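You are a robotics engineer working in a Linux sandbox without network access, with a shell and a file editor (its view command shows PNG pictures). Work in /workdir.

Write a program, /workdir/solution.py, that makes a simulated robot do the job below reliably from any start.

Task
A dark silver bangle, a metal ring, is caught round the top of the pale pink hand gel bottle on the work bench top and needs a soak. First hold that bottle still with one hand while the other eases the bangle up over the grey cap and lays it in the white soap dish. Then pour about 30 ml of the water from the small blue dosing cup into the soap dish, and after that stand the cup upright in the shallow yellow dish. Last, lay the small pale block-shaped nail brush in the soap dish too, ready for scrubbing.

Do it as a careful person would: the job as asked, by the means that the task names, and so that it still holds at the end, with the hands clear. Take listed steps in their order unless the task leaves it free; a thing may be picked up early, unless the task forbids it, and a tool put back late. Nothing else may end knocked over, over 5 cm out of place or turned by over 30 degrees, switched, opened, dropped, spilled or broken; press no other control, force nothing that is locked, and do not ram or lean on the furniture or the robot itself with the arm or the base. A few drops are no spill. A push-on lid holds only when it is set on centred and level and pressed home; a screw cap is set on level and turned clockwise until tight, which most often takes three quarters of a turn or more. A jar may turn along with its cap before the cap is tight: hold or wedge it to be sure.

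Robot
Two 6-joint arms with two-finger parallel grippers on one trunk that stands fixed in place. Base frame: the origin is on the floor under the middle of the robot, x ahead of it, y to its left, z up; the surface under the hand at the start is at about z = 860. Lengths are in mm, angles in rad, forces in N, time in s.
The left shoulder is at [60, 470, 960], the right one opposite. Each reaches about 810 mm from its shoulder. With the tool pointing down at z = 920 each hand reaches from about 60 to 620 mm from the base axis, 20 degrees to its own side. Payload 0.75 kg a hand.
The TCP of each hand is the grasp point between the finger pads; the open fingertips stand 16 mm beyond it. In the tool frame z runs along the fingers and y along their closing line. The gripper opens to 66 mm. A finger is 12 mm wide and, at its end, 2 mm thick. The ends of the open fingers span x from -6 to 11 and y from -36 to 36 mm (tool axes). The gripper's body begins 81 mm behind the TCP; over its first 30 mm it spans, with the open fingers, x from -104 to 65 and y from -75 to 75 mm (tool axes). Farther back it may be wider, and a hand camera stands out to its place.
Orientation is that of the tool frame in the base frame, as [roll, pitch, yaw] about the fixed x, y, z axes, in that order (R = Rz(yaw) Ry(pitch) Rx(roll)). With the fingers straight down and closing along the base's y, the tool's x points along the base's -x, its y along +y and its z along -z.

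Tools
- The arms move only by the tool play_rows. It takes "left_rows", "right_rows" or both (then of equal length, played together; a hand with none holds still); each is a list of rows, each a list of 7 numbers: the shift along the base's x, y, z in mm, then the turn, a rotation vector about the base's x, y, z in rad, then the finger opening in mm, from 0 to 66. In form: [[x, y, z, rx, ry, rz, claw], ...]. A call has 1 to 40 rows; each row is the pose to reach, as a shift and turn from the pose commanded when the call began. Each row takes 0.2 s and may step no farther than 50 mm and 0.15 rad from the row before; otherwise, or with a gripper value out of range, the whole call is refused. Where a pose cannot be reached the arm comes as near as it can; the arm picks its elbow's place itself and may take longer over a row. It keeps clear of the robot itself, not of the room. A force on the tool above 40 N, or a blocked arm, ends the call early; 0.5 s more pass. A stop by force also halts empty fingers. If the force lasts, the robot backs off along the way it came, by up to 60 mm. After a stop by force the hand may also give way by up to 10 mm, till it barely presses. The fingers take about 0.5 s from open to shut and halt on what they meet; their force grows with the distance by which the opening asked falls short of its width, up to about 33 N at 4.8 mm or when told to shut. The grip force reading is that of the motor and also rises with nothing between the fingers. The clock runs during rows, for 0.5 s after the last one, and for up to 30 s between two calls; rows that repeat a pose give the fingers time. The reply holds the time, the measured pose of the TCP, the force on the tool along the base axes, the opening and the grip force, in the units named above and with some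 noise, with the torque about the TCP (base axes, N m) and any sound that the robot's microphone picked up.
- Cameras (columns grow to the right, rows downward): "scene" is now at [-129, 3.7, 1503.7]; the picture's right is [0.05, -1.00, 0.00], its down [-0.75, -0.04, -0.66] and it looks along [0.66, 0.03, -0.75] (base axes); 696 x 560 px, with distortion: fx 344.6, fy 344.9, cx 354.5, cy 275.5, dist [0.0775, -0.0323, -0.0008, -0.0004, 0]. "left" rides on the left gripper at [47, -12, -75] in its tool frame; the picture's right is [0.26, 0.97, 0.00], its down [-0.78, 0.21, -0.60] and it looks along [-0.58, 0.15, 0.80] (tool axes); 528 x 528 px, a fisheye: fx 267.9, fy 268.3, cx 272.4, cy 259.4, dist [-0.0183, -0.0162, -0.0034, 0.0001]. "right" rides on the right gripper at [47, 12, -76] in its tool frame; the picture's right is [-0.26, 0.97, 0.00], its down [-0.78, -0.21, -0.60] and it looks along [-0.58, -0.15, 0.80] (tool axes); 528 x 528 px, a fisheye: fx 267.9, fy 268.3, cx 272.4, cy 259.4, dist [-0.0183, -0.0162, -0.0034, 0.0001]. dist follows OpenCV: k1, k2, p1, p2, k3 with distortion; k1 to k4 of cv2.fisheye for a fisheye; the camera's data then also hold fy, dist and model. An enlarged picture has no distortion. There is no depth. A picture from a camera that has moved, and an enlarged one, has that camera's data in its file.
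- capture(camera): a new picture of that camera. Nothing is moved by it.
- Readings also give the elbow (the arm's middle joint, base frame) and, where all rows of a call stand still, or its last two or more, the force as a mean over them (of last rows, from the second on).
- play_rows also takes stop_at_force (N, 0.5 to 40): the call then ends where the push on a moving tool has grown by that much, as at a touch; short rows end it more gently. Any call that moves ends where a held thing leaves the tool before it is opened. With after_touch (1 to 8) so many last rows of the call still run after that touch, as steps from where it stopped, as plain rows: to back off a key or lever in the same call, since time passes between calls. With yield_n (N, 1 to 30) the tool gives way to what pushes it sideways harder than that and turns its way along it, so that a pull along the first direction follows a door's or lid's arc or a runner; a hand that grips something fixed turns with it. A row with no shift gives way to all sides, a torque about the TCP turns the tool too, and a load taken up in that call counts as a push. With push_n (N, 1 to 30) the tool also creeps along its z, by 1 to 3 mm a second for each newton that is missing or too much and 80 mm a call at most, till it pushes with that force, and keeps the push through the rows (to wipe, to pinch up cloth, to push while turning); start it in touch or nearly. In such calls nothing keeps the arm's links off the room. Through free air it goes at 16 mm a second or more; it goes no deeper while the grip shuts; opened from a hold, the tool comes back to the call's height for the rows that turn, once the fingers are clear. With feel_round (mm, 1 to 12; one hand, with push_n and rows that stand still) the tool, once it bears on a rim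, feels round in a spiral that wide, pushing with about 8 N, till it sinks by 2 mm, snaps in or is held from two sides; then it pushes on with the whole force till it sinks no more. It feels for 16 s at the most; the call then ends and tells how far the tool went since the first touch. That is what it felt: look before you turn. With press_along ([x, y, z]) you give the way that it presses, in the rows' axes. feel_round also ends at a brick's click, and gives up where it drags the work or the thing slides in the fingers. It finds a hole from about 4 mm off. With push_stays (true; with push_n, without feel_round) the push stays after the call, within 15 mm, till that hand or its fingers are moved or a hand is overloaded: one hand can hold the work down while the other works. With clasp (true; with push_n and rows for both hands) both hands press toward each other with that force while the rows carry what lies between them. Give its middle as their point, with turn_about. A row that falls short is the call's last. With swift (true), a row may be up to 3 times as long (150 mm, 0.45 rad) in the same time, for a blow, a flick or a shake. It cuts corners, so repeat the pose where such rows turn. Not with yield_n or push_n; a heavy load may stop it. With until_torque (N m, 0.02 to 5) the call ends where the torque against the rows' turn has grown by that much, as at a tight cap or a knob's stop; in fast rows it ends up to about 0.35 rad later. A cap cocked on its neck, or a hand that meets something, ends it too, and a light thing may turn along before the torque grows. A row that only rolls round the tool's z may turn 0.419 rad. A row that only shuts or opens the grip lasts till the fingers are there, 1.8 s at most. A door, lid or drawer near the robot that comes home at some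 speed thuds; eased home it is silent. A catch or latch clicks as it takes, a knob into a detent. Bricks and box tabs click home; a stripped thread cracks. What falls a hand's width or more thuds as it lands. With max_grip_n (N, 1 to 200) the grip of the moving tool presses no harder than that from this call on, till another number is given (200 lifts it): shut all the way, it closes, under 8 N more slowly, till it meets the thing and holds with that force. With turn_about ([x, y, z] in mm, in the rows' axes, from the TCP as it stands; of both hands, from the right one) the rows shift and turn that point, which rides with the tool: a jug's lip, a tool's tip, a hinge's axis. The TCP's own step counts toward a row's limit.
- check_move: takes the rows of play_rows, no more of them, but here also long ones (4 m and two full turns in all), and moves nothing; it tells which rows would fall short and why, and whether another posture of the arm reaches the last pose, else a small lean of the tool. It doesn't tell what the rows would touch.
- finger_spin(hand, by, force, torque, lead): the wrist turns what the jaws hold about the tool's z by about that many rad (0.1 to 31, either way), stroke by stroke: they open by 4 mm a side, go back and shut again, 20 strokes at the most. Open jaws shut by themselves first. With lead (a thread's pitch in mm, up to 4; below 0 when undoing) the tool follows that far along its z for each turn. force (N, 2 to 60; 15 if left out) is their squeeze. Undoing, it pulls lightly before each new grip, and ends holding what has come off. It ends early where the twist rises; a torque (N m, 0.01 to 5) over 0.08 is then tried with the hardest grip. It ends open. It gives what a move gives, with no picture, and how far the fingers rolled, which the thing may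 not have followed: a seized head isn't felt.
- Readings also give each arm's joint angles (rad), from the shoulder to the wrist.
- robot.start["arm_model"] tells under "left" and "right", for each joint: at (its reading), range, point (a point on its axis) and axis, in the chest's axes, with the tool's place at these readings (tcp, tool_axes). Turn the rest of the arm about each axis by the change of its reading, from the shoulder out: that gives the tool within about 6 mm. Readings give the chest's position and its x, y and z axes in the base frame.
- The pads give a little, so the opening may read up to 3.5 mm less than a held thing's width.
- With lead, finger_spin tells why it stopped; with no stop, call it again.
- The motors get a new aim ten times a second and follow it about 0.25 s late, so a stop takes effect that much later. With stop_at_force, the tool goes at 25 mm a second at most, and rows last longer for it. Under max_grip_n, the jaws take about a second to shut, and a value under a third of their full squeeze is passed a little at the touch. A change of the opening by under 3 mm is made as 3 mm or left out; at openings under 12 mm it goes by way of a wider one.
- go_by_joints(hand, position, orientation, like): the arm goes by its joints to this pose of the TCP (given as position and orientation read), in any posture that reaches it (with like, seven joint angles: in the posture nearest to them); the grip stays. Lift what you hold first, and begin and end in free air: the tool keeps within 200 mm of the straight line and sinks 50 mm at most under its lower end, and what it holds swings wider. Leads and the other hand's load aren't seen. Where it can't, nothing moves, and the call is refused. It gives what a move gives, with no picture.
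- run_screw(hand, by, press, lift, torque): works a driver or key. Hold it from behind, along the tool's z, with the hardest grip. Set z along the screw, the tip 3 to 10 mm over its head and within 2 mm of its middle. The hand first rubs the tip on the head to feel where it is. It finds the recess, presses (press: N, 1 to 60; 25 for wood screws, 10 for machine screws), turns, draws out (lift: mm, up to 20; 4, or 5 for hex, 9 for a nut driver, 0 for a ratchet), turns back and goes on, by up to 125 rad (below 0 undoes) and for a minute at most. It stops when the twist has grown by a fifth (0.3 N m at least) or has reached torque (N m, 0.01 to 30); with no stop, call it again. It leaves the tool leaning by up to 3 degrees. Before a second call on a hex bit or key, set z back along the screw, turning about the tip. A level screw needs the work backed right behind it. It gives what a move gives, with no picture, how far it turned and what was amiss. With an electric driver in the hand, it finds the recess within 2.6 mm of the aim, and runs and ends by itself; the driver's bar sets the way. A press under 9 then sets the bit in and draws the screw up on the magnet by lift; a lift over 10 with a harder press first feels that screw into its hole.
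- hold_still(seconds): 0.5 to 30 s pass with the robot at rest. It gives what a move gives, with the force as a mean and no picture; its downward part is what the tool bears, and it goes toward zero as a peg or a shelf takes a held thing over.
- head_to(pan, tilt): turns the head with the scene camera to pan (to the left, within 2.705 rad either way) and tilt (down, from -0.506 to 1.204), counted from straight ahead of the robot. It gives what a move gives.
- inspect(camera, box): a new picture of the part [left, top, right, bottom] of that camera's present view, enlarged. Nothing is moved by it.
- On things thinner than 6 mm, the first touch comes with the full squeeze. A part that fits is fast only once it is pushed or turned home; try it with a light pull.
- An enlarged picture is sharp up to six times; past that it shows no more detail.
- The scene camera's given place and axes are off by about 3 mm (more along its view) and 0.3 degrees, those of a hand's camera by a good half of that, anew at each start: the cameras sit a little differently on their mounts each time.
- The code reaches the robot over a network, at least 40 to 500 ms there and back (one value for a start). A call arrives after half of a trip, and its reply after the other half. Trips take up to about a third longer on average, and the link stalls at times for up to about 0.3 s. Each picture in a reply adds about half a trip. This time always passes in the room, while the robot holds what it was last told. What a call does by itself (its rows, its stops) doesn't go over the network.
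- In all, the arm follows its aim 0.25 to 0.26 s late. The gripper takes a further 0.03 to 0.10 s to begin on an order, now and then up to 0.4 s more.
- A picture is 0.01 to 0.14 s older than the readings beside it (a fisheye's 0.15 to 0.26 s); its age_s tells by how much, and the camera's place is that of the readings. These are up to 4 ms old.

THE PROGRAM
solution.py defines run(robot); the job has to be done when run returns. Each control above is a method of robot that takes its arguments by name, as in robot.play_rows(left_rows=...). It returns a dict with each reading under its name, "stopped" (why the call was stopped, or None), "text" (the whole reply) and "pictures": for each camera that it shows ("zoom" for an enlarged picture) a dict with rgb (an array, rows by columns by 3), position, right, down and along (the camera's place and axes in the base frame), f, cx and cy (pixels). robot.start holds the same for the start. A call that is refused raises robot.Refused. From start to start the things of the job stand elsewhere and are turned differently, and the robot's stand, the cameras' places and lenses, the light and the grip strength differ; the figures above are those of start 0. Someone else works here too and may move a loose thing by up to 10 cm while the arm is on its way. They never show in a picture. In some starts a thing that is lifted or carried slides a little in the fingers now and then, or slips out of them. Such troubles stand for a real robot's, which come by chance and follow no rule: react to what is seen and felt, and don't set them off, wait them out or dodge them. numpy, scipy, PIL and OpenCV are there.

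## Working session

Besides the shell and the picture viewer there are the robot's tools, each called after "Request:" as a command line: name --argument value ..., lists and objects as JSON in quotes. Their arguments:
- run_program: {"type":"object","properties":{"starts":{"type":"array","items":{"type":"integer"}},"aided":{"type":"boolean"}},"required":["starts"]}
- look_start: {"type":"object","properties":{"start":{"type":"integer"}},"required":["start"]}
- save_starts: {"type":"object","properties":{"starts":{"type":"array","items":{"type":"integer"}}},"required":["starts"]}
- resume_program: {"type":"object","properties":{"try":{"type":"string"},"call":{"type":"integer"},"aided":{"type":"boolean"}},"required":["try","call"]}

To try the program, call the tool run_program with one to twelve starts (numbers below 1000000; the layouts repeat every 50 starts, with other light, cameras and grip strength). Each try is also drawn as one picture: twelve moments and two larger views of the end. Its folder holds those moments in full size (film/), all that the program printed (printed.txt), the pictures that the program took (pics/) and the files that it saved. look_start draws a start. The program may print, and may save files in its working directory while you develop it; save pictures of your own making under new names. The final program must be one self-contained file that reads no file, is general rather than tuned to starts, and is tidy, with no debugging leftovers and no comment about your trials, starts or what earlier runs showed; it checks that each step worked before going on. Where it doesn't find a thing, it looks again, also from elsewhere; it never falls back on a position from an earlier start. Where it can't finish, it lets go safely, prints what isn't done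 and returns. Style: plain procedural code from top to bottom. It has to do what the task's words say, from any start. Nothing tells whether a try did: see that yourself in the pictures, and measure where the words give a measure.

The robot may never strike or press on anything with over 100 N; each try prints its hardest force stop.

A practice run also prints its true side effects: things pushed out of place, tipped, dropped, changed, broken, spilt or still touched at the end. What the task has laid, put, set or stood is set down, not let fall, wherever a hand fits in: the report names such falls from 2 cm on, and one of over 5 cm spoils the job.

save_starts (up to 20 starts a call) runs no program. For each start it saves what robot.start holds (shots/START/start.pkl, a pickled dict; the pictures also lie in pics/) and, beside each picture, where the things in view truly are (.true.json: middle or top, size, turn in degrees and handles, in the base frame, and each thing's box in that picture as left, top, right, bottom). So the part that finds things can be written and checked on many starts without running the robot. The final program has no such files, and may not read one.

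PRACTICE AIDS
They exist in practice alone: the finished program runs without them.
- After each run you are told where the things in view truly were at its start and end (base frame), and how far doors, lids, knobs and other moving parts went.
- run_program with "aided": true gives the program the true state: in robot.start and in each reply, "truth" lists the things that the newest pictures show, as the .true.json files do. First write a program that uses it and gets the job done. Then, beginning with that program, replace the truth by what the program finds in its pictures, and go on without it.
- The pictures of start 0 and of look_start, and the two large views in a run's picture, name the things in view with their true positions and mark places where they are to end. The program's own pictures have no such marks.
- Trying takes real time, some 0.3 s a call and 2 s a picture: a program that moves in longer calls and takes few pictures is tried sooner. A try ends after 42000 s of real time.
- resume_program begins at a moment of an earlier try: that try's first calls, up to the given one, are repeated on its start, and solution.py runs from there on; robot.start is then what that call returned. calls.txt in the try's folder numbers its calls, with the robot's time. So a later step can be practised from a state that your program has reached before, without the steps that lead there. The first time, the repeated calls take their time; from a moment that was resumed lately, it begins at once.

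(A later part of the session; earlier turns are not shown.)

```bash
cd /workdir; cat src/d_plan.py src/e_look.py
```

```text
# ---------------------------------------------------------------- room to move

def surface(profile, narrowing=1.0):
    """Points all over a round or oval thing whose profile is given as (radius, height)."""
    levels = [np.linspace(start, end, int(np.hypot(*np.subtract(end, start)) / 4) + 2)
              for start, end in zip(profile, profile[1:])]
    return np.vstack([oval(radius, narrowing * radius, z, int(1.5 * radius) + 1)
                      for radius, z in np.vstack(levels)])


def block(low, high, spacing):
    """Points all over a box between two corners."""
    axes = [np.linspace(a, b, int((b - a) / spacing) + 2) for a, b in zip(low, high)]
    points = np.stack(np.meshgrid(*axes), -1).reshape(-1, 3)
    return points[((points == low) | (points == high)).any(1)]


SHAPES = {
    "bottle": surface([(BOTTLE_RADIUS, 0), (BOTTLE_RADIUS, 82), (13, 112), (CAP_RADIUS, 120),
                       (CAP_RADIUS, BOTTLE_HEIGHT), (0, BOTTLE_HEIGHT)]),
    "bangle": np.vstack([circle(RING_RADIUS + x, z) for x, z, _ in circle(RING_TUBE, 0, 8)]),
    "cup": surface([(0, 0), (CUP_FOOT_RADIUS, 0), (CUP_RIM_RADIUS, CUP_HEIGHT)]),
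    "soap dish": surface([(0, 0), (42, 0), (SOAP_AXES[0], 34), (SOAP_AXES[0], SOAP_HEIGHT),
                          (SOAP_AXES[0] - SOAP_WALL, SOAP_HEIGHT)], SOAP_AXES[1] / SOAP_AXES[0]),
    "yellow dish": block((-58, -43, 0), (58, 43, YELLOW_HEIGHT), 6),
    "brush": block((-25, -12, 0), (25, 12, BRUSH_HEIGHT), 4),
}
HAND = np.vstack([block((-26, -76, -104), (26, 76, -66), 20),
                  block((26, -25, -102), (65, 25, -74), 20),
                  block((-106, -24, -144), (-26, 24, -98), 20),
                  block((-40, -26, -230), (26, 26, -104), 30)])
TRAVEL_HEIGHT = BENCH + 200
COST_LIMIT = 60
PARKED = {"left": np.array([300.0, 480.0, 1150.0]), "right": np.array([300.0, -480.0, 1150.0])}


def finger_points(width):
    return np.vstack([finger_corners(side, width, back) for side in (-1, 1)
                      for back in (0, 4, 8, 13, 19, 26, 34, 43, 53, 65, 78)])


def load_points(name, hold):
    return carried(hold, SHAPES[name][::3]) if name else np.zeros((0, 3))


def end_points(arm, width):
    return np.vstack([finger_points(width), load_points(arm.load, arm.hold)])


def room_for(job, arm, touched):
    """What the hand's body must keep clear of, and what its fingers and their load must."""
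    other = job.right if arm is job.left else job.left
    points = {name: carried(pose, SHAPES[name]) for name, pose in job.things.items()}
    points["hand"] = carried(tool_of(other), np.vstack([HAND, finger_points(other.width)]))
    return (cKDTree(np.vstack(list(points.values()))),
            cKDTree(np.vstack([p for name, p in points.items() if name not in touched])))


def strain(side, poses):
    """How near a series of poses takes the arm to its limits; about 1 is still easy."""
    joints = np.array([joints_at(side, pose) for pose in poses])
    span = np.linalg.norm([wrist_of(side, pose) for pose in poses], axis=1)
    excess = np.array([(span.max() - 550) / 22, (span.max() - 588) / 3, (240 - span.min()) / 40,
                       (0.42 - joints[:, 4].min()) / 0.12, (joints[:, 4].max() - 1.9) / 0.1,
                       (abs(joints[:, [3, 5]]).max() - 2.4) / 0.2,
                       (abs(np.diff(joints, axis=0)).max(initial=0) - 1.4) / 0.5])
    return np.sum(np.maximum(excess, 0) ** 2)


def crowding(job, room, poses, ends):
    """How near a series of poses takes the hand, and the points at its end, to other things."""
    body, ends = (np.vstack([carried(pose, points) for pose in poses]) for points in (HAND, ends))

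    def nearest(tree, points):
        return min(tree.query(points, distance_upper_bound=50)[0].min(), 50)

    clutter = nearest(job.clutter, np.vstack([body, ends]))
    shares = np.array([nearest(room[0], body) / 26, nearest(room[1], ends) / 14,
                       (body[:, 2].min() - BENCH) / 24])
    return (np.sum(14 * np.maximum(1 - shares, 0) ** 2 + 30 * np.maximum(1 - 2 * shares, 0) ** 2)
            + 4 * (1 - clutter / 50) ** 2 + 12 * max(1 - clutter / 18, 0) ** 2)


def best_of(job, side, room, options, ends, limit=np.inf):
    """The best of some options, each given as (cost, poses), with strain and crowding added.
    After a setback the costs are shaken up, so that the same way is not tried again."""
    shake = 3 * job.attempt * np.random.default_rng(job.attempt).random(len(options))
    options = [(cost + extra, poses) for (cost, poses), extra in zip(options, shake)]
    best = (limit, None)
    for cost, poses in sorted(options, key=lambda option: option[0]):
        if cost < best[0]:
            cost += strain(side, poses)
        if cost < best[0]:
            cost += crowding(job, room, poses, ends)
        if cost < best[0]:
            best = (cost, poses)
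    return best


def cheapest(job, arm, options, width, touched=(), limit=COST_LIMIT):
    room = room_for(job, arm, touched)
    _, poses = best_of(job, arm.side, room, options, end_points(arm, width), limit)
    if poses is None:
        raise Setback(f"the {arm.side} hand finds no free way")
    return poses


def effort(start, end):
    return np.linalg.norm(step_between(start, end)[3:]) + gap(start, end) / 200


def way(start, end, count=4):
    return [between(start, end, share) for share in np.linspace(0, 1, count)]


def travel(arm, goal):
    """Move high above the things; by way of the parking place where a joint would wrap round."""
    joints = np.array([joints_at(arm.side, pose) for pose in way(tool_of(arm), goal, 30)])
    if abs(np.diff(joints, axis=0)).max() > 1.5 and arm.load != "cup":
        twist = (joints[0, 5] + joints[-1, 5] + joints[0, 3] + joints[-1, 3]) / 2
        halfway = between(tool_of(arm), goal, 0.5)[:3, 3]
        place = SHOULDERS[arm.side] + 400 * heading(bearing(halfway - SHOULDERS[arm.side]))
        azimuth = bearing(place - SHOULDERS[arm.side])
        move(arm, pose_of(place + 150 * UP, tool_turn(azimuth, 0.2, -np.clip(twist, -2, 2))), 45, 0)
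    move(arm, goal, 22 if arm.load == "cup" else 45, 2)


def rise(job, arm):
    """Take the hand up to where it can travel, drawing it back as far as it needs."""
    start = tool_of(arm)
    if start[2, 3] < TRAVEL_HEIGHT - 12:
        top = shifted(start, (TRAVEL_HEIGHT - start[2, 3]) * UP)
        options = [(np.linalg.norm(shift) / 100, way(start, shifted(top, shift), 7)[1:])
                   for radius in (0, 30, 60, 100) for shift in circle(radius, 0, 8)]
        goal = cheapest(job, arm, options, arm.width, limit=np.inf)[-1]
        move(arm, goal, 22 if arm.load == "cup" else 40, 0)


def park(job, arm):
    """Take the hand out of the scene camera's way; a cup stays upright."""
    rise(job, arm)
    goal = pose_of(PARKED[arm.side], tool_turn(0, 0))
    if arm.load == "cup":
        goal = pose_of(PARKED[arm.side] + [130, -60, -40], cup_turn(arm, -0.3))
    if gap(tool_of(arm), goal) > 30:
        travel(arm, goal)


def cup_turn(arm, azimuth):
    """The tool's turn that holds its cup upright, with the fingers toward an azimuth."""
    turn = arm.hold[:3, :3].T
    return turned((azimuth - bearing(turn[:, 2])) * UP) @ turn


def lookout(job, arm, name, near):
    """A pose at travel height from which the hand's camera sees a thing, with a free way down."""
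    forward = heading(bearing(near[:3, 2] + 0.2 * unit(near[:3, 3] - SHOULDERS[arm.side])))
    best_sight = [0.14 if arm.load == "cup" else -0.12, 0, 1]
    options = []
    pitches = (0,) if arm.load == "cup" else (-0.25, 0, 0.25, 0.5)
    left = np.cross(UP, forward)
    for pitch, back, aside in itertools.product(pitches, range(-30, 200, 30), range(-60, 61, 30)):
        pose = pose_of([*(near[:3, 3] - back * forward + aside * left)[:2], TRAVEL_HEIGHT],
                       turned(pitch * left) @ near[:3, :3])
        sight = carried(inverse(pose), centre_of(name, job.things[name])) - arm.eye[:3, 3]
        options.append(((angle_between(sight, best_sight) / 0.3) ** 2 + abs(back) / 150
                        + abs(aside) / 50 + abs(pitch), way(pose, near, 6)))
    return cheapest(job, arm, options, arm.width)[0]


# ---------------------------------------------------------------- taking pictures

def scene_view(job):
    return view_of(job.robot.capture(camera="scene")["pictures"]["scene"])


def zoom_on(job, scene, point):
    """An enlarged picture of the scene round a point."""
    size = np.array([116, 94])
    corner = np.clip(project(scene, point)[0] - size / 2, 0, scene["hidden"].shape[::-1] - size)
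    box = [int(value) for value in (*corner, *(corner + size))]
    return view_of(job.robot.inspect(camera="scene", box=box)["pictures"]["zoom"])


def hand_view(arm):
    """A picture from the hand, without the part that the hand itself covers."""
    view = view_of(arm.robot.capture(camera=arm.side)["pictures"][arm.side])
    arm.read = view["pose"] @ inverse(arm.mount)
    view["pose"] = tool_of(arm) @ arm.eye
    for side, back in itertools.product((-1, 1), range(0, 80, 20)):
        hide(view, carried(tool_of(arm), [*finger_corners(side, arm.width, back),
                                          *finger_corners(side, arm.width, back + 20)]))
    view["hidden"] = cv2.dilate(view["hidden"], np.ones((5, 5), np.uint8))
    rows, columns = np.indices(view["hidden"].shape)
    view["hidden"][(np.hypot(rows - 264, columns - 264) > 258) | (rows > 440)] = 1
    return view


def fit(view, things, spread, search=0):
    """The motion that best lays things, given as (name, pose), on the view, and the share of
    their outlines that it matches. Guesses are tried up to search mm across the line of sight."""
    centre = centre_of(*things[0])
    sight = unit(centre - view["pose"][:3, 3]) if spread[2] else UP
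    across = unit(np.cross(sight, view["pose"][:3, 1]))

    def merit(result):
        distance = np.linalg.norm(carried(result[0], centre) - centre)
        return result[1] - 0.08 * (distance / max(search, 18)) ** 2

    def tried_round(start, radii, scope):
        results = []
        for radius in radii:
            for x, y, _ in circle(radius, 0, max(radius * 2 // 3, 6) if radius else 1):
                guess = shifted(start, x * across + y * np.cross(sight, across))
                motion, match = align(view, [(name, guess @ pose) for name, pose in things],
                                      carried(guess, centre), spread, scope)
                results.append((motion @ guess, match))
        return sorted(results, key=merit, reverse=True)

    rough = tried_round(np.eye(4), range(0, int(search) + 1, 9), 7)
    starts = []
    for motion, match in rough:
        apart = [np.linalg.norm(carried(motion, centre) - carried(s, centre)) for s in starts]
        if len(starts) < 3 and match >= 0.7 * rough[0][1] and min(apart, default=np.inf) > 4:
            starts.append(motion)
    radii = (0, 4) if search else (0,)
    fine = max((tried_round(start, radii, 3)[0] for start in starts), key=merit)
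    return fine if merit(fine) > merit(rough[0]) - 0.02 else rough[0]


def standing(name):
    """How far a thing that stands on the bench may be from a guess."""
    return [7, 7, 0, 0, 0, 0.15 * (name in OBLONG)]


# ---------------------------------------------------------------- surveying the bench

OVERTURNED = pose_of(BRUSH_HEIGHT * UP, turned([np.pi, 0, 0]))


def likely_places(job, view, name, area=BENCH_AREA):
    """A brush that has fallen may also lie with its wooden back up."""
    level = BENCH + RING_TUBE * (name == "bangle")
    places = [pose for likeness, pose in candidates(view, name, area, level) if likeness > 0.2]
    if name == "brush" and name in job.lifted:
        places += [pose @ OVERTURNED for _, pose in candidates(view, "back of brush", area)]
    return places


def placed(job, view, name, guess):
    """The match and the pose of a thing that stands near a guess, however it is turned."""
    level = BENCH + RING_TUBE * (name == "bangle")
    if name == "cup" and gap(guess, job.things.get("yellow dish", np.eye(4))) < 40:
        level += YELLOW_FLOOR
    if name == "yellow dish" and "cup" in job.things:
        hide(view, carried(job.things["cup"], SHAPES["cup"]))
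    lie = OVERTURNED if name == "brush" and guess[2, 2] < 0 else np.eye(4)
    best = (-1, None)
    for yaw in bearing(guess[:, 0]) + np.radians([0, 30, -30, 60, -60, 90]):
        pose = pose_of([*guess[:2, 3], level], turned(yaw * UP)) @ lie
        motion, match = fit(view, [(name, pose)], standing(name), 27)
        if match > best[0]:
            best = (match, motion @ pose)
        if name not in OBLONG or match > SURE[name] + 0.08:
            break
    return best


def seen_from_head(job, scene, name):
    """The pose of a thing that stands on the bench, or None."""
    best = (SURE[name], None)
    known = [job.things[name]] if name in job.things else []
    for guess in known + likely_places(job, scene, name):
        match, pose = placed(job, zoom_on(job, scene, centre_of(name, guess)), name, guess)
        if match > best[0]:
            best = (match, pose)
        if match > SURE[name] + 0.08:
            break
    return best[1]


def seen_from_above(job, name):
    """The same, from a free hand that looks down on one part of the bench after another."""
    for arm, side in ((job.left, 1), (job.right, -1)):
        if arm.load or arm is job.holder:
            continue
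        for x, y in np.array([[300, 280], [300, 70], [480, 70], [480, 280]]) * [1, side]:
            outward = bearing([x, y, 0] - SHOULDERS[arm.side])
            travel(arm, pose_of([x, y, TRAVEL_HEIGHT] - 60 * heading(outward),
                                tool_turn(outward, 0.35)))
            view = hand_view(arm)
            for guess in likely_places(job, view, name, (x - 130, x + 130, y - 130, y + 130)):
                _, pose = placed(job, view, name, guess)
                if fit(view, [(name, pose)], [10, 10, 10, 0.05, 0.05, 0])[1] > SURE[name] + 0.2:
                    park(job, arm)
                    return pose
        park(job, arm)
    return None


def unmoved(job, scene, name):
    if name not in job.things:
        return False
    pose = job.things[name]
    motion, match = fit(scene, [(name, pose)], standing(name))
    return match > 0.6 and gap(motion @ pose, pose) < 6


def seen_on_bottle(job, scene):
    """The bangle sits level on the bottle's shoulder or, once it has fallen back, askew."""
    seat = shifted(job.things["bottle"], RING_SEAT * UP)
    zoom, best = zoom_on(job, scene, seat[:3, 3]), (SURE["bangle"], None)
    for tilt in [np.zeros(3), *circle(0.24, 0, 8 * ("bangle" in job.lifted))]:
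        guess = turned_about(seat[:3, 3] - 22 * UP, tilt) @ seat
        motion, match = fit(zoom, [("bangle", guess)], [1, 1, 1, 0.1, 0.1, 0])
        if match > best[0]:
            best = (match, seat if tilt_of(motion @ guess) < 0.08 else motion @ guess)
    return best[1]


def seen_in_soap_dish(job, scene, name):
    """In the white dish the bangle shows by its darkness, and the brush by its wooden back."""
    dish = job.things["soap dish"]
    zoom = zoom_on(job, scene, centre_of("soap dish", dish))
    hide(zoom, carried(dish, oval(*np.subtract(SOAP_AXES, SOAP_WALL + 2), SOAP_HEIGHT)))
    sign = -np.log(zoom["smooth"][..., 1] + 6) if name == "bangle" else -2 * zoom["blueness"]
    sign = sign[zoom["hidden"] > 0]
    seen = np.mean(sign > np.median(sign) + 0.5) > 0.008
    return shifted(dish, IN_DISH[name] * UP) if seen else None


def find(job, scene, name):
    """Look for a thing wherever the job so far may have brought it."""
    pose = None
    if name == "bangle" and "bottle" in job.things and name not in job.laid:
        pose = seen_on_bottle(job, scene)
    if pose is None and name in job.lifted and name in IN_DISH:
        pose = seen_in_soap_dish(job, scene, name)
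    return seen_from_head(job, scene, name) if pose is None else pose


def survey(job, *needed):
    """Find the things anew, with the hands out of the way; search on for those needed."""
    for arm in (job.left, job.right):
        if arm is not job.holder:
            park(job, arm)
    scene = scene_view(job)
    for name in ("bottle", "soap dish", "bangle", "cup", "yellow dish", "brush"):
        if name in (job.left.load, job.right.load) or name == "bottle" and job.holder:
            continue
        if name not in needed and (name in job.laid or unmoved(job, scene, name)):
            continue
        pose = find(job, scene, name)
        if pose is None and name in needed:
            pose = seen_from_above(job, name)
            if pose is None:
                raise Setback(f"the {name} is not found")
        if pose is not None:
            job.things[name] = pose
    if not job.holder:
        job.clutter = clutter_in(job, scene)
    return scene


def clutter_in(job, scene):
    """Points that fill all the room which unknown things on the bench may take up."""
    for name, pose in job.things.items():
        hide(scene, carried(pose, SHAPES[name]))
    known = cv2.dilate(scene["hidden"], np.ones((9, 9), np.uint8))
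    grid = np.moveaxis(np.mgrid[100:780:6, -480:500:6, BENCH:BENCH + 1][..., 0], 0, -1)

    def seen_at(image, z):
        pixels = project(scene, grid.reshape(-1, 3) + z * UP)
        return sampled(image, pixels.reshape(len(grid), -1, 2))

    bare = seen_at(scene["bare"], 0)
    taken = np.uint8((bare < 0.4) & (np.cumsum(bare > 0.9, 0) > 5) & (seen_at(known, 0) == 0))
    taken = cv2.morphologyEx(taken, cv2.MORPH_OPEN, np.ones((2, 2), np.uint8)) > 0
    points = [np.zeros((1, 3))]
    for z in range(0, 160, 12):
        taken &= seen_at(scene["bare"], z) < 0.6
        points.append(grid[taken] + z * UP)
    return cKDTree(np.vstack(points))


def lies_in(job, name, dish, radius):
    place = centre_of(name, job.things[name]) - job.things[dish][:3, 3]
    return np.hypot(*place[:2]) < radius and place[2] < SOAP_HEIGHT


def on_bottle(job):
    return "bangle" in job.things and gap(
        job.things["bangle"], shifted(job.things["bottle"], RING_SEAT * UP)) < 30


# ---------------------------------------------------------------- steering a hand by sight

def check_load(arm, view):
    """Find out whether the load has slid in the fingers, and leave it out of the view."""
    own = {**view, "pose": arm.eye}
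    if arm.load == "cup":
        own["hidden"] = own["black"] = np.zeros_like(view["hidden"])
    _, as_before = fit(own, [(arm.load, arm.hold)], [0.2, 0.2, 0.2, 0, 0, 0])
    best, held = max(as_before + 0.08, SURE[arm.load]), arm.hold
    pivot, swings = centre_of(arm.load, held), [(0, 0, 9), (0, -0.15, 0), (0, 0.15, 0)]
    if arm.load == "bangle":
        pivot = TIP - 5 * UP
        swings = itertools.product((0, -0.15, 0.15, -0.3, 0.3), (0, -0.2, 0.2), (0,))
    for droop, pitch, search in swings:
        guess = turned_about(pivot, [droop, pitch, 0]) @ held
        motion, match = fit(own, [(arm.load, guess)], [4, 1.5, 4, 0.15, 0.25, 0.08], search)
        if match > best:
            best, arm.hold = match, motion @ guess
    points = carried(tool_of(arm) @ arm.hold, SHAPES[arm.load])
    if arm.load == "bangle":
        sections = points.reshape(8, -1, 3)
        for k in range(sections.shape[1]):
            hide(view, sections[:, [k - 1, k]].reshape(-1, 3))
    else:
        hide(view, points)


def look(job, arm, name):
    """Correct where the hand is taken to be by where its camera sees a thing."""
    view, things = hand_view(arm), [(name, job.things[name])]
    if arm.load:
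        check_load(arm, view)
    if name in ("bottle", "bangle") and on_bottle(job):
        things = [("front of bangle", job.things["bangle"]), ("bottle", job.things["bottle"])]
        things = things[::-1] if name == "bottle" else things
    centre = centre_of(*things[0])
    effect = influence(arm.side, arm.read)
    effect[:3] += np.cross(effect[3:].T, centre - tool_of(arm)[:3, 3]).T
    expected = effect @ arm.doubt @ effect.T
    limit = np.sqrt(3 * np.trace(expected[:3, :3])) + 14
    motion, match = fit(view, things, [10, 10, 10, 0.05, 0.05, 0.08 * (name in OBLONG)],
                        min(limit, 45))
    miss = np.r_[centre - carried(motion, centre), -turn_of(motion)]
    if match < SURE[name] or np.linalg.norm(miss[:3]) > limit:
        arm.doubt = arm.doubt + READING_DOUBT / 3
        raise Setback(f"the {arm.side} hand does not see the {name} where it was")
    sight = centre - view["pose"][:3, 3]
    noise = np.diag([0.4, 0.4, 0.4, 0.025, 0.025, 0.035 if name in OBLONG else 9]) ** 2
    noise[:3, :3] += np.outer(sight, sight) * 0.008 ** 2
    gain = arm.doubt @ effect.T @ np.linalg.inv(expected + noise)
    arm.error = arm.error + gain @ miss
    arm.doubt = arm.doubt - gain @ effect @ arm.doubt + 100 * DRIFT


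# ---------------------------------------------------------------- water

def cup_cells():
    """Points spread evenly through the inside of the cup, and the ml that each stands for."""
    low, high = np.array([[-24, -24, CUP_FLOOR], [24, 24, CUP_HEIGHT]])
    points = low + (high - low) * (np.arange(30000)[:, None] * [0.81917, 0.67104, 0.5497] % 1)
    inside = np.hypot(*points[:, :2].T) < cup_bore(points[:, 2])
    return points[inside], np.prod(high - low) / 1000 / len(points)


CUP_CELLS, CELL_ML = cup_cells()


def water_under(cup, level):
    return CELL_ML * np.sum(carried(cup, CUP_CELLS)[:, 2] < level)


def lip_of(cup):
    rim = carried(cup, circle(CUP_MOUTH_RADIUS, CUP_HEIGHT, 120))
    return rim[rim[:, 2].argmin()]


def water_seen(view, cup):
    """The ml in the cup, from the line where its far wall turns from blue to grey."""
    eye = carried(inverse(cup), view["pose"][:3, 3])
    wall = np.array([z * UP + cup_bore(z) * heading(bearing(-eye) + angle)
                     for z in np.arange(CUP_FLOOR, CUP_HEIGHT - 1.5, 0.2)
                     for angle in np.linspace(-0.6, 0.6, 25)])
    at_rim = wall + (eye - wall) * (CUP_HEIGHT - wall[:, 2:]) / (eye[2] - wall[:, 2:])
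    wall = carried(cup, wall[np.hypot(*at_rim[:, :2].T) < CUP_MOUTH_RADIUS - 1.5])
    blueness = sampled(view["blueness"], project(view, wall)[None])[0]
    levels, steps = np.arange(wall[:, 2].min(), wall[:, 2].max(), 0.1), []
    for level in levels:
        above, below = (blueness[abs(wall[:, 2] - level - side) < 1.5] for side in (1.5, -1.5))
        steps.append(above.mean() - below.mean() if min(len(above), len(below)) > 60 else 0)
    return water_under(cup, levels[np.argmax(steps)]) if max(steps) > 0.1 else 0.0
```

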